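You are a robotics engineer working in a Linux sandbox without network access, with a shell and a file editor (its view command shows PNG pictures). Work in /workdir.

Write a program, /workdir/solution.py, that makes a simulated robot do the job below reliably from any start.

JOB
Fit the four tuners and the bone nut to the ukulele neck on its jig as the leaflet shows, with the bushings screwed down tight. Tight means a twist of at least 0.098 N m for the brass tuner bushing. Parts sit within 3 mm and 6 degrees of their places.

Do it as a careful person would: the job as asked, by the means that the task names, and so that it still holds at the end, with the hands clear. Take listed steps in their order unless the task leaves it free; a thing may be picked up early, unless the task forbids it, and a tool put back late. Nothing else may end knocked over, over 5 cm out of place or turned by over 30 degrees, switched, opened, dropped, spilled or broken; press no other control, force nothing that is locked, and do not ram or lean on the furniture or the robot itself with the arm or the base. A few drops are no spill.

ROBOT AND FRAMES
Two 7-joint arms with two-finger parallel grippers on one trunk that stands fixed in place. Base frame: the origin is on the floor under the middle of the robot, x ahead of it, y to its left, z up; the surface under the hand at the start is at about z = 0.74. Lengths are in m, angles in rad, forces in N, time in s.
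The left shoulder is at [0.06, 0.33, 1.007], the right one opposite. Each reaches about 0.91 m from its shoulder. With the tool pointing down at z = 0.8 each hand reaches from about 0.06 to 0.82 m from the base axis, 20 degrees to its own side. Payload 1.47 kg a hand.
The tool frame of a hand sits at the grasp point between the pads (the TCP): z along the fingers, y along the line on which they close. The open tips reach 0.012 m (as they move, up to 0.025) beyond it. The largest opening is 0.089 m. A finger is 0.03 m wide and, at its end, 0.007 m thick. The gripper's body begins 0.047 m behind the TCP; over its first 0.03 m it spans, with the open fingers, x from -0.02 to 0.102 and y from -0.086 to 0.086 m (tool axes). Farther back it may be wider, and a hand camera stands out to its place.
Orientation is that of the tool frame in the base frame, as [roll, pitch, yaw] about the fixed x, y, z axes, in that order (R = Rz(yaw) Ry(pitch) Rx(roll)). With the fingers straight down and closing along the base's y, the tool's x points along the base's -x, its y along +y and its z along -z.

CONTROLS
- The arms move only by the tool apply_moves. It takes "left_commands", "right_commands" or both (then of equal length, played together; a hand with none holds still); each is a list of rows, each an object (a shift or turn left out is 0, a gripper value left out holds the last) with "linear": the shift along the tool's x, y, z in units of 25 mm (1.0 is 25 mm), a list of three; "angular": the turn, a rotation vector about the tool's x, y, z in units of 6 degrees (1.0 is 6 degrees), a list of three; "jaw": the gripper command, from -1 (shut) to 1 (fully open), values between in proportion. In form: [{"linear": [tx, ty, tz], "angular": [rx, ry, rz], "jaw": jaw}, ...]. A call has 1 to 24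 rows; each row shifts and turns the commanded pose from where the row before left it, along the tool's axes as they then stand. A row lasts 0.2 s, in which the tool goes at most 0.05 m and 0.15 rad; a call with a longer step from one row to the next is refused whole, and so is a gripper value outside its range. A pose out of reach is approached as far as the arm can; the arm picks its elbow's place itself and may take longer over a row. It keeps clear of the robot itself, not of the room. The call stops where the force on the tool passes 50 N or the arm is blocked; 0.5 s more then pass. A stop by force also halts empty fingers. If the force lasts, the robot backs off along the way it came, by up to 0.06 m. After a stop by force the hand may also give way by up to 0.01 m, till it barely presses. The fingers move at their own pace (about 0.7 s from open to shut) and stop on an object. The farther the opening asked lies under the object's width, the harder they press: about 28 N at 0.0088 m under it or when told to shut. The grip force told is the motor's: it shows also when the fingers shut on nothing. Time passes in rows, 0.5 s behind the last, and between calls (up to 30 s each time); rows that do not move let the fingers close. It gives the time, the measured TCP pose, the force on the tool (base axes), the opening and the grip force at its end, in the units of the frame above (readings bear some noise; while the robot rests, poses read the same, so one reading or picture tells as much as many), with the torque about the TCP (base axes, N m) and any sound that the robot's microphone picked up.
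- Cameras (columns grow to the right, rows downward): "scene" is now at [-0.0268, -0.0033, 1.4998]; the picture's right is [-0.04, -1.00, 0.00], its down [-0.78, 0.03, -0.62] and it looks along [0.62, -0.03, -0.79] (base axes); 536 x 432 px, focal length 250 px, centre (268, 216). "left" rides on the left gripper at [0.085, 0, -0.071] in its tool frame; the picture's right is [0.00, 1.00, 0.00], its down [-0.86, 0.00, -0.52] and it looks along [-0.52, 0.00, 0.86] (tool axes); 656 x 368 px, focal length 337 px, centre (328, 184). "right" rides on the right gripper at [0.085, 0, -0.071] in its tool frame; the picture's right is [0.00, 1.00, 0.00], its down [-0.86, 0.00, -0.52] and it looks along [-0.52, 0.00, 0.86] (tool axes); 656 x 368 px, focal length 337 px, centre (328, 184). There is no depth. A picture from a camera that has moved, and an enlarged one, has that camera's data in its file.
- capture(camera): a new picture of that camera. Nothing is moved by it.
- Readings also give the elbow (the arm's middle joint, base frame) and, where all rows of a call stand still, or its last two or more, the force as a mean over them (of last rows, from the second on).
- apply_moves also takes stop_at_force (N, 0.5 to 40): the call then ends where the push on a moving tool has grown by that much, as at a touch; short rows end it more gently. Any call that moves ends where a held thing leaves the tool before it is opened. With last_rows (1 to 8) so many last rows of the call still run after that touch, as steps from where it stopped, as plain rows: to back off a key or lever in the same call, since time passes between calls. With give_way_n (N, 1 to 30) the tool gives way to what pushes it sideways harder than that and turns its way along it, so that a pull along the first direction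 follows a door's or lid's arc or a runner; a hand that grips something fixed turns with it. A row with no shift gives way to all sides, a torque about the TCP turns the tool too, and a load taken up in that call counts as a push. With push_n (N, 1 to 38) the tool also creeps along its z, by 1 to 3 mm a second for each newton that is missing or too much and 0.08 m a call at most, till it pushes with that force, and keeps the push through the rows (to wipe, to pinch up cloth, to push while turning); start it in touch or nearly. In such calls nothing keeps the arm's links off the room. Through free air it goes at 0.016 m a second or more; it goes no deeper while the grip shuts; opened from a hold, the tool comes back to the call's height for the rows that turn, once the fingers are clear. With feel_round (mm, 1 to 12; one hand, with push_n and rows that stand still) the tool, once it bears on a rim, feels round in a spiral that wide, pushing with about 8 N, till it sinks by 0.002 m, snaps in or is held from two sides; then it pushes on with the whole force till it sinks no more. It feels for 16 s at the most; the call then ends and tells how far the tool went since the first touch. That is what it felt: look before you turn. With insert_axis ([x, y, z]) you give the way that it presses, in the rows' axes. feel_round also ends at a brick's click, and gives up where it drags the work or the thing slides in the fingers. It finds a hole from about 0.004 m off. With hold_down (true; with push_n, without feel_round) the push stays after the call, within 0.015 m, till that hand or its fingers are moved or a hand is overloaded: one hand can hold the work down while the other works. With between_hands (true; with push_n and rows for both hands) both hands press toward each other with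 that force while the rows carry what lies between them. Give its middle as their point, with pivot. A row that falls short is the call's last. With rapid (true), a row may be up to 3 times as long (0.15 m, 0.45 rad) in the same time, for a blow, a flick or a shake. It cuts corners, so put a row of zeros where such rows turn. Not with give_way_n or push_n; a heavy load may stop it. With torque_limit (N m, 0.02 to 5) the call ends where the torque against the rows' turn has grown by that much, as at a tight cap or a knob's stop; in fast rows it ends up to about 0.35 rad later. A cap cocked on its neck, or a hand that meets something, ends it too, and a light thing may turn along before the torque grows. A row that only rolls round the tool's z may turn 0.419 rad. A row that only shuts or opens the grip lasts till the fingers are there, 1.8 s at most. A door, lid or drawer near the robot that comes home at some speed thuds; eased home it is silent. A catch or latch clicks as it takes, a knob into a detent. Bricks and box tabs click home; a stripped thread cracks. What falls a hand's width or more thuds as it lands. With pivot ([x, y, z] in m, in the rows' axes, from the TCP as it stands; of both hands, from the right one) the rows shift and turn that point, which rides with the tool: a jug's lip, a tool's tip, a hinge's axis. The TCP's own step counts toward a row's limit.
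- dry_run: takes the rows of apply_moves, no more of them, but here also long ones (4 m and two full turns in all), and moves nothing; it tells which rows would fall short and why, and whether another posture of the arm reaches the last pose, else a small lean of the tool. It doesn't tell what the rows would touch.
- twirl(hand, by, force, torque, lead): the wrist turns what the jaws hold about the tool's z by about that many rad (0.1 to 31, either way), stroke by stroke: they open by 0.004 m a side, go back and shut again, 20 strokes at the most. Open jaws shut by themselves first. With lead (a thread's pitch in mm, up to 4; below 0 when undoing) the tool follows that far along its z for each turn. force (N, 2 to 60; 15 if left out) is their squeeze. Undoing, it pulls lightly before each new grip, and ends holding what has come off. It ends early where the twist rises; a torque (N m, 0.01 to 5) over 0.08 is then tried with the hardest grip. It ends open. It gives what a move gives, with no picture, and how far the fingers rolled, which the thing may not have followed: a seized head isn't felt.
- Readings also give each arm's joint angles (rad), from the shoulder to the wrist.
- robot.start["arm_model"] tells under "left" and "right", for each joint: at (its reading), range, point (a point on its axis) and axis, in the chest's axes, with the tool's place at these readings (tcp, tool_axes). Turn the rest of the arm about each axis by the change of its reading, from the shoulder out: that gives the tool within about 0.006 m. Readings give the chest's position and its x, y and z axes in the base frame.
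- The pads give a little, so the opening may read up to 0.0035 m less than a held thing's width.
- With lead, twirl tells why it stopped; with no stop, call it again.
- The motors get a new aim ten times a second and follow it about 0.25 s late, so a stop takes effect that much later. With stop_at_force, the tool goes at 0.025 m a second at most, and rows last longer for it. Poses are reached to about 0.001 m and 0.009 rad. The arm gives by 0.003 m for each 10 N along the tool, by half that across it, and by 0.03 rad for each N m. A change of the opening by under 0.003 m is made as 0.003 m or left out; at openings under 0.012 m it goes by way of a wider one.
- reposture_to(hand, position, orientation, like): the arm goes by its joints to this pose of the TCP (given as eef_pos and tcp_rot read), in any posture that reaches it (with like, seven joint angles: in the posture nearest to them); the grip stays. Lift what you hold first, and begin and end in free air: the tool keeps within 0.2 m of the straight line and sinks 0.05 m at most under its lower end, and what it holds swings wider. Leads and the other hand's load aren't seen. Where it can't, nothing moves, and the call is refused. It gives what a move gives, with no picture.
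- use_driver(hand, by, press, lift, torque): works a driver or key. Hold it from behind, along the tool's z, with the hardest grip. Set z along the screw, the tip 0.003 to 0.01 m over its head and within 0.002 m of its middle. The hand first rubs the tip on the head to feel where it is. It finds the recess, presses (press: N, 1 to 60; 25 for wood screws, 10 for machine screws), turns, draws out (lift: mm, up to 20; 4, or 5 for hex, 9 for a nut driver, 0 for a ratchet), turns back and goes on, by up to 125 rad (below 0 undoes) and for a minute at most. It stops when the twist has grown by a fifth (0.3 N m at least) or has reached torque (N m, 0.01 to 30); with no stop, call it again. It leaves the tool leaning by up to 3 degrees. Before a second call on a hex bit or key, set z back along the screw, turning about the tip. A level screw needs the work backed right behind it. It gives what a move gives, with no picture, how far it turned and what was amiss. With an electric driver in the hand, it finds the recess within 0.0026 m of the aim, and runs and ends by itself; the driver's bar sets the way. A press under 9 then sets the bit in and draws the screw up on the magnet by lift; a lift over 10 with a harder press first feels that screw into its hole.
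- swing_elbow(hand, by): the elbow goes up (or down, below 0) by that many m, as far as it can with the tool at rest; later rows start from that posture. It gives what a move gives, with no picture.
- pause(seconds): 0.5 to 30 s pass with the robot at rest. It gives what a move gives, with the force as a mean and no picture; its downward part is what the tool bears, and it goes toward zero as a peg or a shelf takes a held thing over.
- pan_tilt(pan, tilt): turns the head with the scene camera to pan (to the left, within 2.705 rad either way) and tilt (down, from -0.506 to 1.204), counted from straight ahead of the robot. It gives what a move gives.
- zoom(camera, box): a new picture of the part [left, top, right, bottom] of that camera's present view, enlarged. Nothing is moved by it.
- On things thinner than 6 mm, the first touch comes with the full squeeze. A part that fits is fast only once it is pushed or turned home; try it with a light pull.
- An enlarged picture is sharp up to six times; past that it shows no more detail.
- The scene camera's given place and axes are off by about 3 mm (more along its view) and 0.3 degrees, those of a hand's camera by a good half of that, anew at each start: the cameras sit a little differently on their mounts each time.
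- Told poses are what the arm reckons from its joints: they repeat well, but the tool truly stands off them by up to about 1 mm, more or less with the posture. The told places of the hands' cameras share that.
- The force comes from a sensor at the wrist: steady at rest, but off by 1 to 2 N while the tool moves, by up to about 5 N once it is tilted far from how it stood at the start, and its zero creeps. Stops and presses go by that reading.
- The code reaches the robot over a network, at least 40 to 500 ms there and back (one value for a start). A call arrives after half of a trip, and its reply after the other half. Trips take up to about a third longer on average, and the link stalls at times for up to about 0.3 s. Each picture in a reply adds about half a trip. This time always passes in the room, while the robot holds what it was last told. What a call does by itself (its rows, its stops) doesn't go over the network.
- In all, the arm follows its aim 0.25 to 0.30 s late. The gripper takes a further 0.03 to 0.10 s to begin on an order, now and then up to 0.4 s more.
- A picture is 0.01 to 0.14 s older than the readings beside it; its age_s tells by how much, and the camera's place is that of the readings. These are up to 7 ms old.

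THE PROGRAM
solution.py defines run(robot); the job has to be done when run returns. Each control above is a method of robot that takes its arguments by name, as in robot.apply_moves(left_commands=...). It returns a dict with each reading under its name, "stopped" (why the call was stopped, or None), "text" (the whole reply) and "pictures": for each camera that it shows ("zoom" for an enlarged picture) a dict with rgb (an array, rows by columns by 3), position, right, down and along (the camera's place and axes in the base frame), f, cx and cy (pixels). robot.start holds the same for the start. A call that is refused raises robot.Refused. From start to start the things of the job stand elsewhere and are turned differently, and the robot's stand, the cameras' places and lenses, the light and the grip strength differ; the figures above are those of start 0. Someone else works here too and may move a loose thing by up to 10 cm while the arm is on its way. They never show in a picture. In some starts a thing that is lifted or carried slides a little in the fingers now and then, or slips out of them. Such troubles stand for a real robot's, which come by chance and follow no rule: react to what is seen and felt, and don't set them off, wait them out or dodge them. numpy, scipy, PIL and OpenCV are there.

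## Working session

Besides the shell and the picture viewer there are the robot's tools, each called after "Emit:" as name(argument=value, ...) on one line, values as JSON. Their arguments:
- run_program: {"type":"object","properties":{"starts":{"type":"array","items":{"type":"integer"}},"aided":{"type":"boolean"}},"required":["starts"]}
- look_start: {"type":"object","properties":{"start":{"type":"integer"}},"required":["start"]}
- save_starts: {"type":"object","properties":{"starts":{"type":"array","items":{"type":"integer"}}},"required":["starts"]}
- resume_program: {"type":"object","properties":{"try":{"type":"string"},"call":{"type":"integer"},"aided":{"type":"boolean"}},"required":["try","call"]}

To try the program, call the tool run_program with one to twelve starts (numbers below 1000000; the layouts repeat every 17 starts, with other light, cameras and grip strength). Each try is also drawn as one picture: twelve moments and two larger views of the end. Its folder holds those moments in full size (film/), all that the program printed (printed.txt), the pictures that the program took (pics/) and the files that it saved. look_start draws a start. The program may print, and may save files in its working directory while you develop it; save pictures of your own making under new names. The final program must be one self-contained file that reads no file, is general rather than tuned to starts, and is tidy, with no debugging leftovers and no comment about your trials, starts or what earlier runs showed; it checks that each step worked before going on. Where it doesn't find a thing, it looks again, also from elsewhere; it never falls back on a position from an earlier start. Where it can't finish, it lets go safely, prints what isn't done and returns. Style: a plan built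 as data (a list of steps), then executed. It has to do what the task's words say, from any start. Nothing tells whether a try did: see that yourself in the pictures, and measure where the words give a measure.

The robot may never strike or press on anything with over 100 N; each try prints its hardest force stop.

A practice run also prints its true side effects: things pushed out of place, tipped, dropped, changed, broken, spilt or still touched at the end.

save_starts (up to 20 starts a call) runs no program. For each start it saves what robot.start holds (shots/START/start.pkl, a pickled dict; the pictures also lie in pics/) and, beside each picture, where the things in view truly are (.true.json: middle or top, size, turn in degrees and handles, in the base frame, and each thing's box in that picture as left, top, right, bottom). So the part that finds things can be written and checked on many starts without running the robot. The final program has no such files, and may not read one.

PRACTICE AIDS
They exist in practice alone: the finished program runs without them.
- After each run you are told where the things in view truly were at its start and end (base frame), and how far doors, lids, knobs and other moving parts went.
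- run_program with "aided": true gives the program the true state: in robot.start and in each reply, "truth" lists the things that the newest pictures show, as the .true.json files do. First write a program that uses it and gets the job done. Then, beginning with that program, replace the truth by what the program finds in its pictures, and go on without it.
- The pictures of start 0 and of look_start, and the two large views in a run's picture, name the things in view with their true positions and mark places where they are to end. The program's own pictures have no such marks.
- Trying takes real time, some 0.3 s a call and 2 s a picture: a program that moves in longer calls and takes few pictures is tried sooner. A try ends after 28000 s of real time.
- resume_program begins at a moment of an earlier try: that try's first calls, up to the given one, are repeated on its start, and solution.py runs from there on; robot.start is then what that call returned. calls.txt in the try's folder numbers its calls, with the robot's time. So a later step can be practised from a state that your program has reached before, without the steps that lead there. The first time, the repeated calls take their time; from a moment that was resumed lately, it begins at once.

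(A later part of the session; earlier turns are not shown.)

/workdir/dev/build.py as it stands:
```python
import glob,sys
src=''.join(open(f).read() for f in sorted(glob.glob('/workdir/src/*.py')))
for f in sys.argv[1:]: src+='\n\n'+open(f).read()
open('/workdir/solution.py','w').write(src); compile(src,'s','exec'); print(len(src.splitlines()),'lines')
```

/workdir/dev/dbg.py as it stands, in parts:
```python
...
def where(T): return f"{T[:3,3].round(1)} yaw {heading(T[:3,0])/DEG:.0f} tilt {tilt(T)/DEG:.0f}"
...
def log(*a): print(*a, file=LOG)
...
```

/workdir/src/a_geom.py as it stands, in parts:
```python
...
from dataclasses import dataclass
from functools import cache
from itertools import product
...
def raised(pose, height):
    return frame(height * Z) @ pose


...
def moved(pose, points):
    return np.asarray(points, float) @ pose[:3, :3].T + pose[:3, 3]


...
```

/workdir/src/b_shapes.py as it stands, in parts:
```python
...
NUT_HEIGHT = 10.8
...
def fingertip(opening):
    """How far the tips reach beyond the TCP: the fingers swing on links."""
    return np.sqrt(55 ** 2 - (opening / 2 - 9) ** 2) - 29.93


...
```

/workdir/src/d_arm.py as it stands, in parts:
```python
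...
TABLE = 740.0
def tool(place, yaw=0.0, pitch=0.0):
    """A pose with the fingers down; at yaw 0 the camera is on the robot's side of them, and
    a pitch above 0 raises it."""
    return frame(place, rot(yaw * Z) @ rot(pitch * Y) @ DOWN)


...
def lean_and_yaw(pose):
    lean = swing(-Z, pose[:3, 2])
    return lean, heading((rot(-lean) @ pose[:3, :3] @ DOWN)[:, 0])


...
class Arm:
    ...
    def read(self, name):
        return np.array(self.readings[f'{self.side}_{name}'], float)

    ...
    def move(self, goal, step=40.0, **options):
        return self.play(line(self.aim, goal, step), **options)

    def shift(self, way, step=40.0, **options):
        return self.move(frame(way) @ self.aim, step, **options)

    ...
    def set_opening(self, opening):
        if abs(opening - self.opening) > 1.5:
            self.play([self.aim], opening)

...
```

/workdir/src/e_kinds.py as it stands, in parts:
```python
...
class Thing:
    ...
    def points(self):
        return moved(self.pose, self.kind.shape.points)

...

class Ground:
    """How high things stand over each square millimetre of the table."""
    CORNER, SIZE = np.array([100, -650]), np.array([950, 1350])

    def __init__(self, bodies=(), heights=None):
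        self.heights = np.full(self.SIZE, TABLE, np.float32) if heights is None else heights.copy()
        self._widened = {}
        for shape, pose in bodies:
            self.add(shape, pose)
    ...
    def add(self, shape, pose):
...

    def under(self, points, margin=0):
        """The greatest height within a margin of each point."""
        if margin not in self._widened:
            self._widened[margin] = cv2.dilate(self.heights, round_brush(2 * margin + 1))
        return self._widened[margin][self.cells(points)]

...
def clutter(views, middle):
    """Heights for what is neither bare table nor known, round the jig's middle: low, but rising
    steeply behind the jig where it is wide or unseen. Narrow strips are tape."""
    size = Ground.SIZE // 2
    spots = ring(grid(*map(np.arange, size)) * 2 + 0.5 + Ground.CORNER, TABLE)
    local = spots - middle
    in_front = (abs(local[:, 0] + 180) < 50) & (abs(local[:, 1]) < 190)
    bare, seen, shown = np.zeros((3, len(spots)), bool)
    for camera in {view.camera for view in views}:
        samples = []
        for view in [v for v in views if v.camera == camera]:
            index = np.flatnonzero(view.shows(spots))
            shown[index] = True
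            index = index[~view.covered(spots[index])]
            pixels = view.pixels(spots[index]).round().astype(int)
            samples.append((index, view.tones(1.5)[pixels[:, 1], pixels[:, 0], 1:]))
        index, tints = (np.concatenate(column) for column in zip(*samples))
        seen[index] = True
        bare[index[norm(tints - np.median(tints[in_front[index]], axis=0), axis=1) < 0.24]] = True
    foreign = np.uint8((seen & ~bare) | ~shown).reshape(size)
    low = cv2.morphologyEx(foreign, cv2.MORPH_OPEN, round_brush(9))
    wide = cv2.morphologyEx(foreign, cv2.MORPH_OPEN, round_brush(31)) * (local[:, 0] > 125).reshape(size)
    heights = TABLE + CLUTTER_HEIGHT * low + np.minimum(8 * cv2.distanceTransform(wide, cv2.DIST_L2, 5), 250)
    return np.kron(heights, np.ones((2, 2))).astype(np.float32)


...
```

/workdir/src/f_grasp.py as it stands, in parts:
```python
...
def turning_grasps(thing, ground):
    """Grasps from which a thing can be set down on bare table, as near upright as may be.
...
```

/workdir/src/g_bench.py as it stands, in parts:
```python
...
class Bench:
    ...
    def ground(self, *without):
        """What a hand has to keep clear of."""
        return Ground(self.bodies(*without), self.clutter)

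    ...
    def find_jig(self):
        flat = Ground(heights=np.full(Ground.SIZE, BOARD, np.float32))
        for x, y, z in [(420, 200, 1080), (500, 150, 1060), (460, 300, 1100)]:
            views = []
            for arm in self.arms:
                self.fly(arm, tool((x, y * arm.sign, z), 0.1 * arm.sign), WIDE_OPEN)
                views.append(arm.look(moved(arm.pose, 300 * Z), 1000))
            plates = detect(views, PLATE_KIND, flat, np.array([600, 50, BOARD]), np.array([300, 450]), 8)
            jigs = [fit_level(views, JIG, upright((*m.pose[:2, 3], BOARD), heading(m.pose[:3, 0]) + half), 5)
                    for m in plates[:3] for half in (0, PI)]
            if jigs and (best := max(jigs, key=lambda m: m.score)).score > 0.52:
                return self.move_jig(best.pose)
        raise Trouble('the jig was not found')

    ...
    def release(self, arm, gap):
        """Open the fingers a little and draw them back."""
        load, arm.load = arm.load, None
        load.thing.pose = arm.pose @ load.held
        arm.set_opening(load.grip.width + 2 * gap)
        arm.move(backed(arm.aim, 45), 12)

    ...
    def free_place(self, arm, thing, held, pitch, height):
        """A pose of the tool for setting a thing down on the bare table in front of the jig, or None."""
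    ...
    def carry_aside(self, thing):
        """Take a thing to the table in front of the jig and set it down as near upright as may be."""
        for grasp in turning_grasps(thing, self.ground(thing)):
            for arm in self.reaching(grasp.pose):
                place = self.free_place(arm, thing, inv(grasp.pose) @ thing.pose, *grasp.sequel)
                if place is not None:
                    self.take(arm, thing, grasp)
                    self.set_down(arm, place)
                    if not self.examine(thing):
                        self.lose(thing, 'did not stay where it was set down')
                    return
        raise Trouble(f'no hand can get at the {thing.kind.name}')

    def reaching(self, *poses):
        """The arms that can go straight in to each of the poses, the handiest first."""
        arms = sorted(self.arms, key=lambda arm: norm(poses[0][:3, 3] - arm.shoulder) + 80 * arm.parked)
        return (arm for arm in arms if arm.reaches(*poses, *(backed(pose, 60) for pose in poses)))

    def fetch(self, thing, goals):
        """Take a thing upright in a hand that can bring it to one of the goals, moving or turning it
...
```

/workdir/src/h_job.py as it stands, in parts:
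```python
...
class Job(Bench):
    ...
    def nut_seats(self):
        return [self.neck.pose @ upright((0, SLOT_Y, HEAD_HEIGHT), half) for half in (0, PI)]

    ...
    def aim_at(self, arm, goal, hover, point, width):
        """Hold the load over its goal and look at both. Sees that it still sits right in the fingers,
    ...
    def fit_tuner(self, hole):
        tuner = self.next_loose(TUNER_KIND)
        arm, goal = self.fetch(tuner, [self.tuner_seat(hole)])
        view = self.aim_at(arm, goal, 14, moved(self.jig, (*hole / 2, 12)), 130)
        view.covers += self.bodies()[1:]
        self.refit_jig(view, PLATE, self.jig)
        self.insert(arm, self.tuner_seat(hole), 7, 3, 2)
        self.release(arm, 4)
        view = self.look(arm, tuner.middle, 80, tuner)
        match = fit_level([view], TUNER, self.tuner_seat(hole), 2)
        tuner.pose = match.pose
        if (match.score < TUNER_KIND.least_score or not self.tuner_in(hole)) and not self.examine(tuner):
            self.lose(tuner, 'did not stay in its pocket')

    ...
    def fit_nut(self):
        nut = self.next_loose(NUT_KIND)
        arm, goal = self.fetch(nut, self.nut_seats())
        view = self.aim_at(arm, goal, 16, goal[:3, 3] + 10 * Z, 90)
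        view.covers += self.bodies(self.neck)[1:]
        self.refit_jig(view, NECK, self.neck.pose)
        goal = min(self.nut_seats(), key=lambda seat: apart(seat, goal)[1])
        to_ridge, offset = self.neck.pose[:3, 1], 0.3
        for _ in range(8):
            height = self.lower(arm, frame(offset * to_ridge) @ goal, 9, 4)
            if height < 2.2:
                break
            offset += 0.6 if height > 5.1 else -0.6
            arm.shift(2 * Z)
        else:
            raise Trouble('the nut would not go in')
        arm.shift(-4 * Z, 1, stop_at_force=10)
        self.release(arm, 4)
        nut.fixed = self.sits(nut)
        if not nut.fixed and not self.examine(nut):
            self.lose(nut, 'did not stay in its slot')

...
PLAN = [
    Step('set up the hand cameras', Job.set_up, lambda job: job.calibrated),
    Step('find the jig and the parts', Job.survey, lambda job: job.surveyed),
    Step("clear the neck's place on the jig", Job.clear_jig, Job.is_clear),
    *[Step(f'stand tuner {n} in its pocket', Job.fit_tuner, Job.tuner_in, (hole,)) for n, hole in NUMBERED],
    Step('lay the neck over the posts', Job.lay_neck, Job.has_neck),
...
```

```bash
cd /workdir; python3 - <<'E'
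p='src/e_kinds.py'; s=open(p).read()
old=s[s.index("class Ground:"):s.index("    def under(self")]
new='''MAP_CORNER, MAP_SIZE = np.array([100, -650]), np.array([950, 1350])


def map_cells(points):
    cells = (points[..., :2] - MAP_CORNER + 0.5).astype(int).clip(0, MAP_SIZE - 1)
    return cells[..., 0], cells[..., 1]


@lru_cache(40)
def relief(shape, numbers):
    """A window of the map, and how high a shape with that pose stands in it."""
    pose = np.reshape(numbers, (4, 4))
    window = tuple(slice(max(c.min() - 6, 0), min(c.max() + 6, size))
                   for c, size in zip(map_cells(moved(pose, shape.points)), MAP_SIZE))
    x, y = np.float32(np.mgrid[window] + MAP_CORNER[:, None, None])
    heights = np.zeros_like(x)
    for planes in shape.bodies:
        top, bottom = np.full_like(x, np.inf), np.zeros_like(x)
        for a, b, c, d in (planes @ inv(pose)).tolist():
            level = -(a * x + b * y + d) / (c if abs(c) > 1e-4 else 1e-4)
            top, bottom = (top, np.maximum(bottom, level)) if c < -1e-4 else (np.minimum(top, level), bottom)
        heights = np.maximum(heights, np.where(top > bottom, top, 0))
    return window, heights


class Ground:
    """How high things stand over each square millimetre of the table."""

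    def __init__(self, bodies=(), heights=None):
        self.heights = np.full(MAP_SIZE, TABLE, np.float32) if heights is None else heights.copy()
        self._widened = {}
        for shape, pose in bodies:
            window, heights = relief(shape, tuple(pose.flat))
            self.heights[window] = np.maximum(self.heights[window], heights)

'''
s=s.replace(old,new).replace("self._widened[margin][self.cells(points)]","self._widened[margin][map_cells(points)]").replace("Ground.SIZE","MAP_SIZE").replace("Ground.CORNER","MAP_CORNER")
open(p,'w').write(s)
p='src/a_geom.py'; s=open(p).read(); s=s.replace("from functools import cache","from functools import cache, lru_cache"); open(p,'w').write(s)
p='src/g_bench.py'; s=open(p).read()
s=s.replace("Ground.SIZE","MAP_SIZE")
s=s.replace('''        for grasp in turning_grasps(thing, self.ground(thing)):
            for arm in self.reaching(grasp.pose):
                place = self.free_place(arm, thing, inv(grasp.pose) @ thing.pose, *grasp.sequel)
                if place is not None:''','''        ground, placeless = self.ground(thing), set()
        for grasp in turning_grasps(thing, ground):
            for arm in self.reaching(grasp.pose):
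                if (arm, grasp.sequel[0]) in placeless:
                    continue
                place = self.free_place(arm, thing, inv(grasp.pose) @ thing.pose, *grasp.sequel)
                placeless.add((arm, grasp.sequel[0]))
                if place is not None:''')
open(p,'w').write(s)
p='src/h_job.py'; s=open(p).read()
s=s.replace("arm, goal = self.fetch(nut, self.nut_seats())\n        view = self.aim_at(arm, goal, 16,","arm, goal = self.fetch(nut, [raised(seat, 1.2) for seat in self.nut_seats()])\n        view = self.aim_at(arm, goal, 15,")
s=s.replace('''        arm.shift(-4 * Z, 1, stop_at_force=10)
        self.release(arm, 4)
        nut.fixed''','''        self.release(arm, 4)
        arm.set_opening(0)
        arm.move(tool(moved(goal, (0, 0, NUT_HEIGHT + 4 + fingertip(0))), lean_and_yaw(arm.aim)[1]), 12)
        arm.shift(-9 * Z, 1.5, stop_at_force=10)
        arm.shift(30 * Z, 12)
        nut.fixed''')
open(p,'w').write(s)
E
export OMP_NUM_THREADS=1 OPENBLAS_NUM_THREADS=1
(timeout 500 python3 -u dev/k1.py 0 1 2 3 4 5 > /tmp/a.txt 2>&1 & timeout 500 python3 -u dev/k1.py 7 10 11 12 13 16 > /tmp/b.txt 2>&1; wait); cat /tmp/a.txt /tmp/b.txt | cut -c1-200 | uniq | sed 's/Done: tuners.*/DONE/' | grep -v calls
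```

```text
--- 0 scan 12 
   r tuner [722. -52. 751.] tilt 88 cost 43.4 w 46 o 54 lean 0 off 2 bite 7.7 then 0
   r tuner [400.  62. 750.] tilt 90 cost 6.6 w 5.8 o 14 lean 10 off -6 bite 4.0 then 70DONE
--- 1 scan 12 
   l tuner [683.  46. 778.] tilt 0 cost 8.2 w 20 o 25 lean 0 off 2 bite 0.3 then None
   r bushing [ 655. -115.  746.] tilt 176 cost 81.2 w 15 o 23 lean 10 off -8 bite 1.7 then 60
   r bushing [399. 162. 747.] tilt 98 cost 35.2 w 15 o 23 lean 0 off -12 bite 4.8 then 50
   r bushing [399. 162. 747.] tilt 50 cost 5.8 w 15 o 23 lean 0 off -12 bite 3.3 then 50DONE
--- 2 scan 12 stand the nut in its slot: no hand can get at the nut
Not done: stand the nut in its slot; look the work over
--- 3 scan 12 DONE
--- 4 scan 12 put bushing 3 on its post: no hand can get at the bushing
Not done: put bushing 3 on its post; screw bushing 3 tight; put bushing 4 on its post; screw bushing 4 tight; stand the nut in its slot; look the work over
--- 5 scan 12 
   r bushing [ 637. -205.  747.] tilt 94 cost 40.1 w 15 o 23 lean 4 off -12 bite 4.0 then 45
   r bushing [449.  63. 747.] tilt 50 cost 5.8 w 15 o 23 lean 0 off -12 bite 3.3 then 50
   r nut [ 706. -205.  758.] tilt 54 cost 8.3 w 6 o 14 lean 11 off -2 bite -2.0 then 50DONE
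--- 7 scan 12 
   r tuner [ 557. -346.  762.] tilt 90 cost 32.9 w 20 o 28 lean 0 off -8 bite 6.3 then 0
   l tuner [400. -38. 762.] tilt 90 cost 6.9 w 5.8 o 14 lean 5 off -6 bite 4.0 then 70
   r nut [ 647. -314.  754.] tilt 33 cost 5.1 w 6 o 14 lean 22 off -0 bite 3.2 then -10DONE
--- 10 scan 12 
   r nut [ 578. -261.  755.] tilt 38 cost 4.3 w 6 o 14 lean 36 off -0 bite 5.5 then 0DONE
--- 11 scan 12 DONE
--- 12 scan 12 NOVIEW tuner [773.  25. 751.]

   l tuner [773.  25. 751.] tilt 89 cost 46.4 w 41 o 49 lean 20 off -0 bite 4.7 then -20
   l tuner [449.  93. 750.] tilt 90 cost 6.6 w 5.8 o 14 lean 10 off -6 bite 4.0 then 70
   l bushing [755. 122. 746.] tilt 178 cost 92.7 w 15 o 23 lean 5 off 4 bite 3.3 then 0
   l bushing [449. 113. 746.] tilt 180 cost 71.5 w 15 o 23 lean 50 off -10 bite 3.2 then -10
   r bushing [449. 113. 747.] tilt 98 cost 35.2 w 15 o 23 lean 0 off -12 bite 4.7 then 50
   l bushing [449. 113. 747.] tilt 50 cost 5.8 w 15 o 23 lean 0 off -12 bite 3.3 then 50DONE
--- 13 scan 12 
   r tuner [ 597. -225.  751.] tilt 88 cost 45.3 w 44 o 52 lean 0 off 6 bite 9.3 then 0
   r tuner [399. -57. 750.] tilt 90 cost 6.6 w 5.8 o 14 lean 10 off -6 bite 4.0 then 70stand the nut in its slot: no hand can get at the nut
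Not done: stand the nut in its slot; look the work over
--- 16 scan 12 
   r bushing [705. -60. 746.] tilt 178 cost 92.0 w 15 o 23 lean 2 off 4 bite 4.0 then 0
   r bushing [400.  63. 746.] tilt 180 cost 71.5 w 15 o 23 lean 50 off -10 bite 3.2 then -10
   l bushing [400.  63. 747.] tilt 98 cost 35.2 w 15 o 23 lean 0 off -12 bite 4.8 then 50
   l bushing [400.  63. 747.] tilt 50 cost 5.8 w 15 o 23 lean 0 off -12 bite 3.3 then 50DONE
```

```bash
cd /workdir; python3 dev/build.py dev/dbg.py
```

```text
1802 lines
```

Emit:
run_program(starts=[20,33])

```text
start 20: the program ran to its end; ended at 2035 s after 819 calls; force stops 0; side effects: none; picture: runs/015_start20/film.png
truly, at the start (base frame, m): ukulele tuner middle [0.558, 0.024, 0.778], turned -180.0 degrees; ukulele tuner middle [0.584, -0.076, 0.778], turned 175.0 degrees; ukulele tuner middle [0.408, -0.072, 0.76], turned -131.0 degrees; ukulele tuner middle [0.713, -0.11, 0.76], turned -127.0 degrees; ukulele neck middle [0.495, -0.037, 0.777], turned -90.0 degrees; white bone nut middle [0.626, -0.023, 0.763], turned -107.0 degrees; brass tuner bushing middle [0.697, -0.175, 0.746], turned -120.0 degrees; brass tuner bushing middle [0.618, -0.072, 0.764], turned 143.0 degrees; brass tuner bushing middle [0.633, -0.222, 0.764], turned 46.0 degrees; brass tuner bushing middle [0.679, -0.028, 0.764], turned 24.0 degrees; tuner jig board middle [0.575, -0.038, 0.755], turned -90.0 degrees; polishing cloth middle [0.544, 0.28, 0.76], its own corners [[0.553, 0.24, 0.741], [0.618, 0.3, 0.741], [0.565, 0.221, 0.765], [0.422, 0.314, 0.741]], 22% lying open; brass baseplate middle [0.5, -0.352, 0.747], turned -90.0 degrees; wound coil middle [0.585, -0.342, 0.746], turned -90.0 degrees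; wound coil middle [0.643, -0.342, 0.746], turned -90.0 degrees; wax tin middle [0.74, 0.243, 0.76], turned -90.0 degrees
truly, at the end (base frame, m): ukulele tuner middle [0.584, 0.075, 0.778], turned 87.0 degrees; ukulele tuner middle [0.646, 0.074, 0.778], turned -93.0 degrees; ukulele tuner middle [0.584, 0.121, 0.778], turned 86.0 degrees; ukulele tuner middle [0.646, 0.12, 0.778], turned -93.0 degrees; ukulele neck middle [0.615, -0.037, 0.78], turned -90.0 degrees; white bone nut middle [0.626, -0.023, 0.763], turned -107.0 degrees; brass tuner bushing middle [0.597, 0.12, 0.785], turned 40.0 degrees; brass tuner bushing middle [0.597, 0.075, 0.785], turned -14.0 degrees; brass tuner bushing middle [0.632, 0.12, 0.785], turned -17.0 degrees; brass tuner bushing middle [0.632, 0.074, 0.785], turned -76.0 degrees; brass baseplate middle [0.5, -0.352, 0.747], turned -90.0 degrees; black tone knob middle [0.538, 0.522, 0.756], turned -90.0 degrees; polishing cloth middle [0.544, 0.28, 0.76], its own corners [[0.553, 0.24, 0.741], [0.618, 0.3, 0.741], [0.565, 0.221, 0.765], [0.422, 0.314, 0.741]], 22% lying open; wound coil middle [0.585, -0.342, 0.746], turned -90.0 degrees; wound coil middle [0.643, -0.342, 0.746], turned -90.0 degrees
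stand the nut in its slot: no hand can get at the nut
stand the nut in its slot: no hand can get at the nut
stand the nut in its slot: no hand can get at the nut
stand the nut in its slot: no hand can get at the nut
stand the nut in its slot: no hand can get at the nut
stand the nut in its slot: no hand can get at the nut
Not done: stand the nut in its slot; look the work over

start 33: the program ran to its end; ended at 1947 s after 753 calls; force stops 0; side effects: none; picture: runs/015_start33/film.png
truly, at the start (base frame, m): ukulele tuner middle [0.559, 0.073, 0.778], turned -15.0 degrees; ukulele tuner middle [0.558, -0.001, 0.778], turned -180.0 degrees; ukulele tuner middle [0.397, -0.016, 0.76], turned 61.0 degrees; ukulele tuner middle [0.622, -0.046, 0.778], turned -12.0 degrees; ukulele neck middle [0.495, 0.013, 0.777], turned -90.0 degrees; white bone nut middle [0.701, -0.217, 0.745], turned 48.0 degrees; brass tuner bushing middle [0.705, -0.061, 0.746], turned -61.0 degrees; brass tuner bushing middle [0.675, 0.115, 0.764], turned -70.0 degrees; brass tuner bushing middle [0.654, -0.098, 0.764], turned -75.0 degrees; brass tuner bushing middle [0.639, 0.05, 0.764], turned 91.0 degrees; brass baseplate middle [0.5, -0.302, 0.747], turned -90.0 degrees; wound coil middle [0.585, -0.292, 0.746], turned -90.0 degrees; polishing cloth middle [0.544, 0.33, 0.76], its own corners [[0.553, 0.29, 0.741], [0.618, 0.35, 0.741], [0.565, 0.271, 0.765], [0.422, 0.364, 0.741]], 22% lying open; wound coil middle [0.643, -0.292, 0.746], turned -90.0 degrees; tuner jig board middle [0.575, 0.012, 0.755], turned -90.0 degrees; cream pickup cover middle [0.72, -0.297, 0.752], turned -90.0 degrees
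truly, at the end (base frame, m): ukulele tuner middle [0.584, 0.125, 0.778], turned 86.0 degrees; ukulele tuner middle [0.646, 0.124, 0.778], turned -93.0 degrees; ukulele tuner middle [0.584, 0.171, 0.778], turned 86.0 degrees; ukulele tuner middle [0.646, 0.17, 0.778], turned -93.0 degrees; ukulele neck middle [0.614, 0.013, 0.78], turned -90.0 degrees; white bone nut middle [0.701, -0.217, 0.745], turned 48.0 degrees; brass tuner bushing middle [0.598, 0.171, 0.785], turned 103.0 degrees; brass tuner bushing middle [0.597, 0.124, 0.785], turned 73.0 degrees; brass tuner bushing middle [0.632, 0.171, 0.785], turned -14.0 degrees; brass tuner bushing middle [0.632, 0.124, 0.785], turned 105.0 degrees; brass baseplate middle [0.5, -0.302, 0.747], turned -90.0 degrees; polishing cloth middle [0.544, 0.33, 0.76], its own corners [[0.553, 0.29, 0.741], [0.618, 0.35, 0.741], [0.565, 0.271, 0.765], [0.422, 0.364, 0.741]], 22% lying open; black tone knob middle [0.538, 0.572, 0.756], turned -90.0 degrees; wound coil middle [0.585, -0.292, 0.746], turned -90.0 degrees; knurled cap nut middle [0.6, 0.57, 0.754], turned -90.0 degrees; ceramic bar magnet middle [0.6, -0.627, 0.744], turned -90.0 degrees
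stand the nut in its slot: no hand can get at the nut
stand the nut in its slot: no hand can get at the nut
stand the nut in its slot: no hand can get at the nut
stand the nut in its slot: no hand can get at the nut
stand the nut in its slot: no hand can get at the nut
stand the nut in its slot: no hand can get at the nut
Not done: stand the nut in its slot; look the work over
```

```bash
cd /workdir; ls runs/015_start33 | grep -v "^p[0-9]"; grep -v "^      " runs/015_start33/log.txt | grep -v "fit recognise\|fit at_rest\|fit examine" | cut -c1-190 | sed 's/The call was stopped.*//; s/ -> \[.*tilt [0-9]*$//' | head -120
```

```text
calls.txt
film
film.png
log.txt
pics
printed.txt
solution.py
STEP set up the hand cameras (real 0s, clock 0)
    fit calibrate p001,p002 0.79 n402 d[0.0,-1.4,1.4,0.1,-0.0,0.0]
    fit calibrate p004,p005 0.78 n400 d[-0.7,1.4,-0.0,-0.1,-0.0,0.0]
STEP find the jig and the parts (real 10s, clock 20.8)
    detect pocket plate 3.0s [0.46, 0.44, 0.21, 0.21, 0.2, 0.17]
    fit find_jig p007,p008 0.62 n2192 d[1.0,-0.0,0.0,-0.0,-0.0,0.8]
    fit find_jig p007,p008 0.24 n1734 d[-0.7,0.2,0.0,-0.0,-0.0,-0.0]
    fit find_jig p007,p008 0.63 n2192 d[0.4,0.1,0.0,0.0,0.0,-0.1]
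    fit find_jig p007,p008 0.23 n1740 d[-0.4,-0.1,0.0,0.0,-0.0,0.0]
    fit find_jig p007,p008 0.22 n2169 d[-0.3,0.5,0.0,-0.0,-0.0,0.1]
    fit find_jig p007,p008 0.16 n1759 d[-0.2,-0.3,0.0,-0.0,0.0,-0.1]
    detect neck 4.0s [0.67, 0.34, 0.2, 0.19, 0.18, 0.18]
  examine neck [496. 135. 777.] -> True [495.  136.  777.3] yaw 0 tilt 0
    detect tuner 10.6s [0.49, 0.49, 0.48, 0.48, 0.39, 0.34]
    detect tuner 1.0s [0.55, 0.33, 0.25, 0.18, 0.18, 0.17]
  examine tuner [558.  -2. 778.] -> True [558.1  -0.7 777.9] yaw 180 tilt 0
    detect tuner 1.1s [0.51, 0.32, 0.2, 0.19, 0.18, 0.18]
  examine tuner [559.  73. 778.] -> True [558.4  74.4 777.9] yaw -15 tilt 0
    detect tuner 1.0s [0.61, 0.36, 0.36, 0.32, 0.26, 0.2]
  examine tuner [397. -16. 760.] -> True [396.7 -15.7 759.9] yaw 62 tilt 0
    detect tuner 1.2s [0.53, 0.53, 0.3, 0.21, 0.19, 0.18]
  examine tuner [622. -46. 779.] -> True [621.9 -44.4 777.9] yaw -12 tilt 0
    detect bushing 16.0s [0.62, 0.61, 0.5, 0.5, 0.4, 0.39]
    detect bushing 1.2s [0.82, 0.09, 0.05, 0.05, 0.05, 0.05]
  examine bushing [639.  50. 764.] -> True [638.6  51.2 763.7] yaw 2 tilt 0
    detect bushing 1.1s [0.7, 0.1, 0.09, 0.08, 0.08, 0.08]
  examine bushing [705. -62. 747.] -> True [704.9 -59.5 746.1] yaw -133 tilt 176
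    detect bushing 1.3s [0.8, 0.06, 0.06, 0.06, 0.06, 0.06]
  examine bushing [654. -98. 764.] -> True [654.  -96.8 763.7] yaw 16 tilt 0
    detect bushing 1.3s [0.81, 0.07, 0.07, 0.07, 0.06, 0.05]
  examine bushing [676. 115. 764.] -> True [674.7 116.1 763.7] yaw 20 tilt 0
    detect nut 11.3s [0.64, 0.64, 0.62, 0.6, 0.45, 0.43]
    detect nut 0.9s [0.41, 0.4, 0.39, 0.38, 0.38, 0.37]
  examine nut [ 488. -280.  742.] -> False [ 490.4 -275.5  750. ] yaw 90 tilt 0
    detect nut 0.8s [0.53, 0.43, 0.4, 0.4, 0.39, 0.36]
  examine nut [ 512. -280.  743.] -> True [ 513.7 -274.5  748.6] yaw 89 tilt 81
STEP clear the neck's place on the jig (real 148s, clock 196.2)
  take tuner [554.8  61.2 757.7] yaw -15 tilt 0 by right cost 1.0 w 5.8 o 14 lean 0 off 0 bite 10.7 then [ 0.   43.68]
    fit take p043 0.49 n338 d[0.0,0.6,0.0,-0.0,0.0,-1.3]
   !#126 r apply {'stop_at_force': 6} at [555.1  62.3 801.7] yaw 59 lean 0 e [ 0.8 -0.3 -0.3] w 13.6 F [ 0.1 -0.3  0. ] 
   !#132 r apply {'stop_at_force': 3} at [406.6  73.9 784. ] yaw -131 lean 0 e [ 0.4 -0.4  6.3] w 5.9 F [0.5 0.4 0.1] stopped in row 7 (right hand): the force on the tool changed by as much 
    detect tuner 1.3s [0.57, 0.3, 0.28, 0.28, 0.2, 0.19]
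  examine tuner [401.  62. 760.] -> True [401.6  62.4 759.9] yaw 155 tilt 0
  take bushing [638.6  51.2 758. ] yaw 2 tilt 0 by right cost 2.2 w 12 o 20 lean 0 off 0 bite 2.5 then [ 0.   30.99]
    fit take p046 0.72 n239 d[0.5,-0.3,-0.0,0.0,-0.0,-0.6]
   !#147 r apply {'stop_at_force': 6} at [639.6  49.9 788.4] yaw -59 lean 0 e [ 0.5 -1.  -0.6] w 19.9 F [ 0.  -0.3  0.2] 
   !#152 r apply {'stop_at_force': 3} at [400.9 142.2 771. ] yaw -126 lean 0 e [0.7 0.2 6. ] w 11.9 F [ 0.3 -0.2  0.7] stopped in row 7 (right hand): the force on the tool changed by as much
    detect bushing 1.1s [0.83, 0.05, 0.05, 0.04, 0.04, 0.04]
  examine bushing [401. 143. 745.] -> True [401.1 143.1 745.7] yaw -66 tilt 0
  take bushing [654.  -96.8 758. ] yaw 16 tilt 0 by right cost 2.2 w 12 o 20 lean 0 off 0 bite 2.5 then [ 0.   30.99]
    fit take p049 0.81 n238 d[-0.1,0.0,0.0,-0.0,0.0,-0.3]
   !#171 r apply {'stop_at_force': 6} at [653.4 -96.3 788.9] yaw -165 lean 0 e [-0.3 -0.5 -0.6] w 19.6 F [ 0.  -0.1  0.7] 
   !#176 r apply {'stop_at_force': 3} at [401.  202.  771.1] yaw -123 lean 0 e [ 0.8 -0.   6.1] w 11.9 F [-0.2  0.2  0.3] stopped in row 8 (right hand): the force on the tool changed by as m
    detect bushing 1.4s [0.83, 0.08, 0.08, 0.07, 0.07, 0.06]
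  examine bushing [402. 202. 746.] -> True [400.8 202.6 745.7] yaw -3 tilt 0
  take bushing [674.7 116.1 758. ] yaw 20 tilt 0 by left cost 2.2 w 12 o 20 lean 0 off 0 bite 2.5 then [ 0.   30.99]
    fit take p052 0.76 n239 d[1.1,-1.3,-0.0,0.0,-0.0,-0.7]
   !#197 l apply {'stop_at_force': 6} at [675.8 115.  789. ] yaw 20 lean 0 e [ 0.6  0.7 -0.2] w 19.6 F [-0.7 -0.4 -0.2] 
   !#202 l apply {'stop_at_force': 3} at [401.2 -97.5 770.8] yaw 128 lean 0 e [1.  0.5 5.8] w 11.9 F [-1.  -0.3  0.2] stopped in row 7 (left hand): the force on the tool changed by as much a
    detect bushing 0.9s [0.79, 0.06, 0.05, 0.05, 0.05, 0.05]
  examine bushing [401. -97. 746.] -> True [401.  -97.7 745.7] yaw 9 tilt 0
STEP stand tuner 1 in its pocket (real 246s, clock 352.9)
  take tuner [558.2  13.  757.7] yaw 180 tilt 0 by left cost 3.9 w 20 o 28 lean 0 off 0 bite 0.2 then None
    fit take p055 0.56 n339 d[-0.6,0.4,0.0,-0.0,0.0,0.4]
   !#221 l apply {'stop_at_force': 6} at [558.9  12.4 788.5] yaw 90 lean 0 e [ 1.   0.4 -0.4] w 28.0 F [-1.1 -0.4  0.1] 
    fit aim_at p056 0.56 n338 d[-0.3,-0.8,0.0,-0.4,0.1,0.5]
    fit refit_jig p056 0.74 n347 d[-0.8,0.1,0.0,-0.0,-0.0,0.2]
   !#233 l apply {'stop_at_force': 3} at [633.3 123.5 791.9] yaw 180 lean 0 e [0.4 0.5 6.3] w 19.9 F [-1.2  0.1  0.2] stopped in row 5 (left hand): the force on the tool changed by as much a
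  lower 2.6 [0.6,0.1,2.6,-0.2,-0.0,0.2]
   !#241 l apply {'stop_at_force': 3} at [633.9 123.2 792.4] yaw 180 lean 0 e [0.6 0.2 6.1] w 19.9 F [-1.  -0.4 -0.4] stopped in row 5 (left hand): the force on the tool changed by as much a
  lower 3.3 [0.8,-0.2,3.3,-0.2,-0.0,0.2]
   !#249 l apply {'stop_at_force': 3} at [633.2 124.1 788.9] yaw 180 lean 0 e [1.5 0.5 3. ] w 19.9 F [-0.8 -0.1  0.1] stopped in row 6 (left hand): the force on the tool changed by as much a
  lower -0.4 [-0.1,0.8,-0.4,-0.2,-0.0,0.2]
    fit fit_tuner p057 0.61 n321 d[-0.1,0.3,-0.0,0.0,-0.0,-0.3]
STEP stand tuner 2 in its pocket (real 277s, clock 408.8)
  take tuner [619.  -57.8 757.7] yaw -12 tilt 0 by left cost 3.9 w 20 o 28 lean 0 off 0 bite 0.3 then None
    fit take p058 0.52 n339 d[0.9,-2.0,0.0,-0.0,-0.0,-0.1]
   !#264 l apply {'stop_at_force': 6} at [619.7 -59.3 788.7] yaw -102 lean 0 e [ 1.5  1.  -0.9] w 28.0 F [-0.8 -0.1  0.1] 
    fit aim_at p059 0.56 n338 d[0.3,-0.8,0.0,0.1,-0.4,0.3]
    fit refit_jig p059 0.67 n302 d[-0.4,0.0,0.0,0.0,-0.0,-0.1]
   !#276 l apply {'stop_at_force': 3} at [632.8 170.2 789.3] yaw 180 lean 0 e [1.  0.7 2.7] w 19.9 F [-0.4  0.1  0.2] stopped in row 6 (left hand): the force on the tool changed by as much a
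  lower -0.4 [-0.2,-0.4,-0.4,0.3,-0.1,0.1]
    fit fit_tuner p060 0.59 n320 d[-0.6,0.7,-0.0,0.0,0.0,0.3]
STEP stand tuner 3 in its pocket (real 297s, clock 445.0)
  take tuner [407.4  74.8 739.7] yaw 155 tilt 0 by left cost 3.9 w 20 o 28 lean 0 off -0 bite 0.3 then None
    fit take p061 0.59 n339 d[-1.3,-0.0,-0.0,0.0,0.0,-0.2]
   !#291 l apply {'stop_at_force': 6} at [408.5  73.5 771. ] yaw 65 lean 0 e [ 1.  -0.  -0.5] w 28.0 F [-0.7  0.3 -0.1] 
    fit aim_at p062 0.57 n338 d[-0.2,-0.4,-0.0,-0.0,0.1,0.2]
    fit refit_jig p062 0.73 n261 d[2.3,0.3,-0.0,-0.0,0.0,-0.1]
   !#302 l apply {'stop_at_force': 3} at [598.7 124.7 789.2] yaw 0 lean 0 e [1.5 1.1 2. ] w 19.9 F [-0.2  0.2  0. ] stopped in row 6 (left hand): the force on the tool changed by as much as 
  lower -0.2 [0.5,-0.4,-0.2,0.1,-0.2,0.1]
    fit fit_tuner p063 0.66 n321 d[0.1,-0.1,-0.0,0.0,0.0,-0.0]
STEP stand tuner 4 in its pocket (real 314s, clock 481.1)
  take tuner [408.7 -22.1 739.7] yaw 62 tilt 0 by left cost 3.9 w 20 o 28 lean 0 off 0 bite 0.3 then None
    fit take p064 0.65 n339 d[-0.6,-1.9,-0.0,0.0,-0.0,-0.5]
   !#316 l apply {'stop_at_force': 6} at [410.3 -22.8 771.5] yaw -29 lean 0 e [ 1.9  0.5 -0.1] w 28.0 F [-0.4  0.4  0.2] 
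    fit aim_at p065 0.59 n337 d[0.7,-0.3,-0.0,0.1,0.1,0.2]
    fit refit_jig p065 0.69 n204 d[-0.3,-0.1,0.0,0.0,-0.0,0.2]
   !#328 l apply {'stop_at_force': 3} at [598.1 169.7 788.9] yaw 0 lean 0 e [1.  0.3 2.3] w 19.9 F [-0.3  0.2  0.6] stopped in row 6 (left hand): the force on the tool changed by as much as 
  lower -0.2 [-0.6,0.2,-0.2,0.1,0.1,0.0]
    fit fit_tuner p066 0.65 n320 d[-0.5,0.6,0.0,0.0,0.0,0.2]
STEP lay the neck over the posts (real 332s, clock 514.6)
    fit lay_neck p067,p068 0.54 n647 d[-0.5,0.9,-0.0,0.0,-0.0,-0.1]
    fit lay_neck p067,p068 0.51 n658 d[-0.2,0.5,-0.0,0.0,-0.0,-0.6]
    fit lay_neck p067,p068 0.53 n696 d[0.4,0.7,0.0,0.0,0.0,0.2]
    fit lay_neck p067,p068 0.52 n659 d[0.5,0.5,0.0,-0.0,0.0,0.2]
  take neck [495.  147.7 768. ] yaw 0 tilt 0 by left cost 0.0 w 38.4 o 46 lean 0 off 0 bite 10.0 then None
    fit take p069 0.78 n456 d[0.3,-1.5,0.0,0.0,-0.0,0.0]
   !#349 l apply {'stop_at_force': 6} at [495.5  46.3 792.7] yaw -90 lean 0 e [ 1.4  0.1 -1. ] w 45.8 F [-0.6  0.3  0.1] 
    fit aim_at p070 0.76 n332 d[0.4,-0.3,-0.0,0.0,-0.2,-0.1]
   !#361 l apply {'stop_at_force': 5} at [616.9  47.  799.4] yaw -89 lean 0 e [1.4 0.4 6.2] w 38.5 F [-0.7  0.2  0.1] stopped in row 19 (left hand): the force on the tool changed by as much 
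  lower 4.2 [-0.2,0.3,4.2,-0.1,-0.4,0.2]
   !#369 l apply {'stop_at_force': 5} at [617.3  47.4 799.8] yaw -89 lean 0 e [1.5 0.3 7.3] w 38.5 F [-0.7  0.2  0.3] stopped in row 19 (left hand): the force on the tool changed by as much 
  lower 4.0 [0.4,-1.2,4.0,-0.2,-0.4,0.2]
   !#376 l apply {'stop_at_force': 5} at [617.   46.7 796. ] yaw -89 lean 0 e [1.9 1.1 3.2] w 38.5 F [-0.2  0.7  0.6] stopped in row 19 (left hand): the force on the tool changed by as much 
  lower 0.2 [0.1,-0.1,0.2,-0.2,-0.4,0.2]
    fit lay_neck p071,p072 0.64 n1026 d[-0.4,0.2,0.8,0.0,-0.6,0.5]
    fit lay_neck p071,p072 0.63 n1093 d[-0.6,-0.2,0.0,-0.0,-0.0,0.6]
STEP put bushing 1 on its post (real 377s, clock 591.5)
  take bushing [401.1 143.1 740. ] yaw -66 tilt 0 by left cost 3.2 w 12 o 20 lean 0 off -0 bite 2.5 then None
```

```bash
cd /workdir; cat > dev/lg.sh <<'E'
#!/bin/bash
# lg.sh run from-pattern lines [extra grep -v]
grep -v "^      " runs/$1/log.txt | sed -n "/$2/,\$p" | grep -v "fit recognise\|fit at_rest\|fit examine\|stop_at_force': [3456]}\|${4:-zzzz}" | sed 's/stopped in row.*hand): the force on the tool changed.*/TOUCH/; s/ -> \[.*tilt [0-9]*$//; s/np.float64//g' | cut -c1-200 | head -${3:-60}
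E
chmod +x dev/lg.sh; dev/lg.sh 015_start33 "put bushing 1" 42; echo; dev/lg.sh 015_start33 "put bushing 4" 30 "twirl\|clock"
```

```text
STEP put bushing 1 on its post (real 377s, clock 591.5)
  take bushing [401.1 143.1 740. ] yaw -66 tilt 0 by left cost 3.2 w 12 o 20 lean 0 off -0 bite 2.5 then None
    fit take p073 0.80 n238 d[1.7,0.3,0.0,-0.0,-0.0,0.9]
    fit aim_at p074 0.80 n198 d[0.4,0.0,-0.0,1.1,0.5,0.3]
    fit start_bushing p074 0.50 n88 d[0.5,0.5,0.0,-0.0,0.0,-0.0]
  lower 0.2 [-0.4,0.1,0.2,1.1,0.5,0.5]
STEP screw bushing 1 tight (real 401s, clock 631.1)
  gauge 12.94
   !#425 l twirl {'by': 13.0, 'lead': 0.8, 'torque': 0.2} at [633.2 123.6 812.6] yaw 157 lean 1 e [ 0.6  0.6 -3. ] w 19.2 F [-0.5  0.1  0. ] 
   !   {'clock': 698.0, 'fingers rolled': 13.003, 'strokes': 6} [-0.03 -0.07 -0.02]
   !#428 l twirl {'by': 13.0, 'lead': 0.8, 'torque': 0.2} at [632.6 123.6 811.5] yaw 132 lean 1 e [-1.5 -1.1 -1.4] w 19.2 F [-0.3  0.3  0. ] 
   !   {'clock': 748.3, 'fingers rolled': 13.003, 'strokes': 6} [-0.04 -0.05 -0.02]
   !#433 l twirl {'by': 11.226349526060648, 'lead': 0.8, 'torque': 0.2} at [633.7 125.  810.2] yaw 28 lean 0 e [-0.9  0.4 -1.8] w 19.2 F [-0.1  0.1  0.2] 
   !   {'clock': 791.5, 'fingers rolled': 11.222, 'strokes': 5} [-0.01 -0.02  0.  ]
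   !#439 l twirl {'by': 8.0, 'lead': 0.1, 'torque': 0.2} at [633.6 123.6 810.9] yaw 122 lean 0 e [-0.3 -0.4  0.8] w 19.2 F [-0.3  0.3  0. ] the twist at the wrist rose to the torque asked for
   !   {'clock': 825.5, 'fingers rolled': 0.908, 'strokes': 4} [-0.05 -0.04 -0.01]
   !#445 l twirl {'by': 8.0, 'lead': 0.1, 'torque': 0.2} at [633.  124.4 810.3] yaw 118 lean 0 e [-1.   0.4  0.4] w 21.3 F [-0.5  0.6  0.2] the twist at the wrist rose to the torque asked for
   !   {'clock': 863.9, 'fingers rolled': 3.351, 'strokes': 5} [-0.1  -0.08 -0.01]
  gauge 8.48
STEP put bushing 2 on its post (real 581s, clock 871.5)
  take bushing [400.8 202.6 740. ] yaw -3 tilt 0 by left cost 3.2 w 12 o 20 lean 0 off 0 bite 2.5 then None
    fit take p079 0.77 n239 d[1.9,-0.6,-0.0,-0.0,-0.0,-0.1]
    fit aim_at p080 0.83 n199 d[0.2,-0.3,0.0,-1.3,0.2,-0.5]
    fit start_bushing p080 0.65 n88 d[0.3,1.1,0.0,-0.0,0.0,-0.0]
  lower -0.0 [-0.4,-0.4,-0.0,-1.5,0.5,0.0]
STEP screw bushing 2 tight (real 601s, clock 903.7)
  gauge 13.04
   !#487 l twirl {'by': 13.0, 'lead': 0.8, 'torque': 0.2} at [633.1 170.4 813.1] yaw 156 lean 0 e [-0.9 -1.2 -2.2] w 19.2 F [-0.6  0.4 -0.2] 
   !   {'clock': 965.8, 'fingers rolled': 13.003, 'strokes': 6} [-0.06 -0.09 -0.02]
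   !#493 l twirl {'by': 13.0, 'lead': 0.8, 'torque': 0.2} at [632.9 171.1 811.4] yaw 131 lean 1 e [-1.2 -0.  -0.4] w 19.2 F [-0.8  0.4 -0.1] 
   !   {'clock': 1018.5, 'fingers rolled': 13.003, 'strokes': 6} [-0.06 -0.13 -0.02]
   !#499 l twirl {'by': 12.03134993786078, 'lead': 0.8, 'torque': 0.2} at [633.3 170.5 809.5] yaw 4 lean 1 e [-0.3 -1.  -2. ] w 19.9 F [-1.   0.3  0. ] it turns too hard, or the strokes slip, at about
   !   {'clock': 1070.7, 'fingers rolled': 11.327, 'strokes': 6} [-0.05 -0.17 -0.01]
   !#502 l twirl {'by': 8.0, 'lead': 0.1, 'torque': 0.2} at [633.8 170.7 809.6] yaw -160 lean 0 e [ 0.2 -0.  -0.2] w 21.7 F [-0.8  0.5 -0.1] the twist at the wrist rose to the torque asked for
   !   {'clock': 1093.3, 'fingers rolled': 0.524, 'strokes': 2} [-0.08 -0.13 -0.01]
   !#505 l twirl {'by': 8.0, 'lead': 0.1, 'torque': 0.2} at [633.8 170.5 809.8] yaw -167 lean 0 e [ 0.2 -0.2  0. ] w 19.6 F [-0.9  0.6  0.1] the twist at the wrist rose to the torque asked for
   !   {'clock': 1106.5, 'fingers rolled': 0.035, 'strokes': 2} [-0.1  -0.15 -0.02]
  gauge 9.04
STEP put bushing 3 on its post (real 740s, clock 1113.6)
  take bushing [401.  -97.7 740. ] yaw 9 tilt 0 by right cost 3.2 w 12 o 20 lean 0 off 0 bite 2.5 then None
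    fit take p085 0.83 n239 d[-0.2,0.8,0.0,0.0,0.0,-1.0]
    fit aim_at p086 0.82 n201 d[-0.6,-0.2,-0.0,-1.3,-0.3,-0.4]

  take bushing [705.2 -59.2 751.8] yaw -133 tilt 176 by right cost 92.8 w 15 o 23 lean 2 off 8 bite 4.0 then [ 0.   28.21]
    fit take p091 0.67 n252 d[0.5,-0.2,0.0,-0.4,-0.1,5.7]
    detect bushing 1.6s [0.75, 0.04, 0.03, 0.03, 0.03, 0.03]
  examine bushing [401.  61. 746.] -> True [400.9  60.9 746. ] yaw 78 tilt 177
  take bushing [401.   61.1 751.7] yaw 78 tilt 177 by right cost 70.0 w 15 o 23 lean 50 off -10 bite 3.3 then [-0.17 28.56]
    fit take p094 0.79 n243 d[-0.2,-0.4,0.0,0.1,0.0,1.4]
    detect bushing 1.3s [0.69, 0.35, 0.34, 0.33, 0.33, 0.33]
  examine bushing [403.  60. 749.] -> True [405.9  60.1 747.2] yaw -51 tilt 101
  take bushing [410.2  63.6 748.2] yaw -51 tilt 101 by right cost 35.1 w 15 o 23 lean 0 off -12 bite 4.7 then [ 0.87 28.36]
    fit take p097 0.77 n278 d[-0.4,0.1,0.4,-0.0,-0.9,0.2]
    detect bushing 1.5s [0.78, 0.07, 0.07, 0.06, 0.05, 0.05]
  examine bushing [402.  60. 746.] -> True [401.6  60.3 747.1] yaw 53 tilt 57
  take bushing [398.   63.4 744. ] yaw 53 tilt 57 by right cost 6.6 w 15 o 23 lean 3 off -12 bite 3.3 then [ 0.96 27.04]
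    fit take p100 0.81 n256 d[0.2,-0.2,0.3,-0.1,-0.4,-0.3]
    detect bushing 1.6s [0.77, 0.06, 0.06, 0.05, 0.05, 0.05]
  examine bushing [403.  61. 746.] -> True [403.   61.1 745.7] yaw -121 tilt 0
  take bushing [403.   61.1 740. ] yaw -121 tilt 0 by left cost 3.2 w 12 o 20 lean 0 off 0 bite 2.5 then None
    fit take p103 0.80 n238 d[0.5,0.9,0.0,0.0,-0.0,-0.6]
    fit aim_at p104 0.82 n199 d[-0.3,0.2,0.0,-1.5,1.1,0.4]
    fit start_bushing p104 0.62 n88 d[0.5,1.4,0.0,-0.0,0.0,-0.0]
  lower -0.2 [-0.0,-0.3,-0.2,-1.2,1.1,0.2]
  gauge 12.82
  gauge 8.55
  TROUBLE Trouble('no hand can get at the nut')
  TROUBLE Trouble('no hand can get at the nut')
  TROUBLE Trouble('no hand can get at the nut')
  TROUBLE Trouble('no hand can get at the nut')
  TROUBLE Trouble('no hand can get at the nut')
  TROUBLE Trouble('no hand can get at the nut')
```

```bash
cd /workdir; grep -n "examine nut\|detect nut" runs/015_start20/log.txt; grep "lower\|gauge\|TROUBLE" runs/015_start20/log.txt | cut -c1-60 | uniq; grep STEP runs/015_start20/log.txt | tail -8 | head -2; tail -3 runs/015_start20/printed.txt; grep -n "pic p0[34]" runs/015_start33/log.txt | tail -14 | head -8
```

```text
180:    detect nut 14.3s [0.59, 0.56, 0.55, 0.52, 0.52, 0.49]
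188:    detect nut 0.9s [0.45, 0.44, 0.41, 0.37, 0.37, 0.33]
190:  examine nut [ 490. -330.  743.] -> True [ 488.2 -324.7  748.3] yaw 86 tilt 78
  lower -0.5 [-0.0,-0.4,-0.5,-1.4,0.2,-0.1]
  lower -0.1 [-0.4,0.2,-0.1,-0.4,0.1,-0.4]
  lower -0.2 [-0.2,0.0,-0.2,0.1,0.5,-0.1]
  lower -0.2 [0.3,-0.7,-0.2,0.4,-0.4,-0.5]
  lower -0.3 [0.1,-0.1,-0.3,-0.9,-0.3,0.1]
  lower -0.3 [-0.0,0.0,-0.3,-0.1,-0.2,-0.2]
  lower 2.9 [0.4,-0.2,2.9,-0.4,0.2,-0.3]
  lower 3.6 [-0.3,0.1,3.6,-0.4,0.2,-0.3]
  lower -0.3 [-0.5,-0.1,-0.3,-0.4,0.2,-0.3]
  lower 3.6 [0.3,-0.1,3.6,0.1,-0.1,0.2]
  lower 4.0 [-0.8,-0.6,4.0,-0.0,-0.1,0.2]
  lower -0.4 [0.4,0.2,-0.4,0.1,-0.1,0.2]
  lower -1.2 [0.3,0.1,-1.2,0.1,1.6,-0.0]
  gauge 12.99
  gauge 8.34
  lower 0.3 [0.2,-0.5,0.3,-0.4,-0.6,0.2]
  gauge 13.24
  gauge 8.77
  lower 0.1 [0.1,0.1,0.1,-0.8,0.8,-0.1]
  gauge 12.91
  gauge 9.31
  lower -0.3 [-0.2,-0.4,-0.3,-1.1,1.4,0.1]
  gauge 13.08
  gauge 8.63
  TROUBLE Trouble('no hand can get at the nut')
STEP let go (real 1397s, clock 2025.7)
STEP stand the nut in its slot (real 1397s, clock 2025.7)
stand the nut in its slot: no hand can get at the nut
stand the nut in its slot: no hand can get at the nut
Not done: stand the nut in its slot; look the work over
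139:      pic p036
146:      pic p037
149:      pic p038
157:      pic p039
160:      pic p040
167:      pic p041
170:      pic p042
179:      pic p043
```

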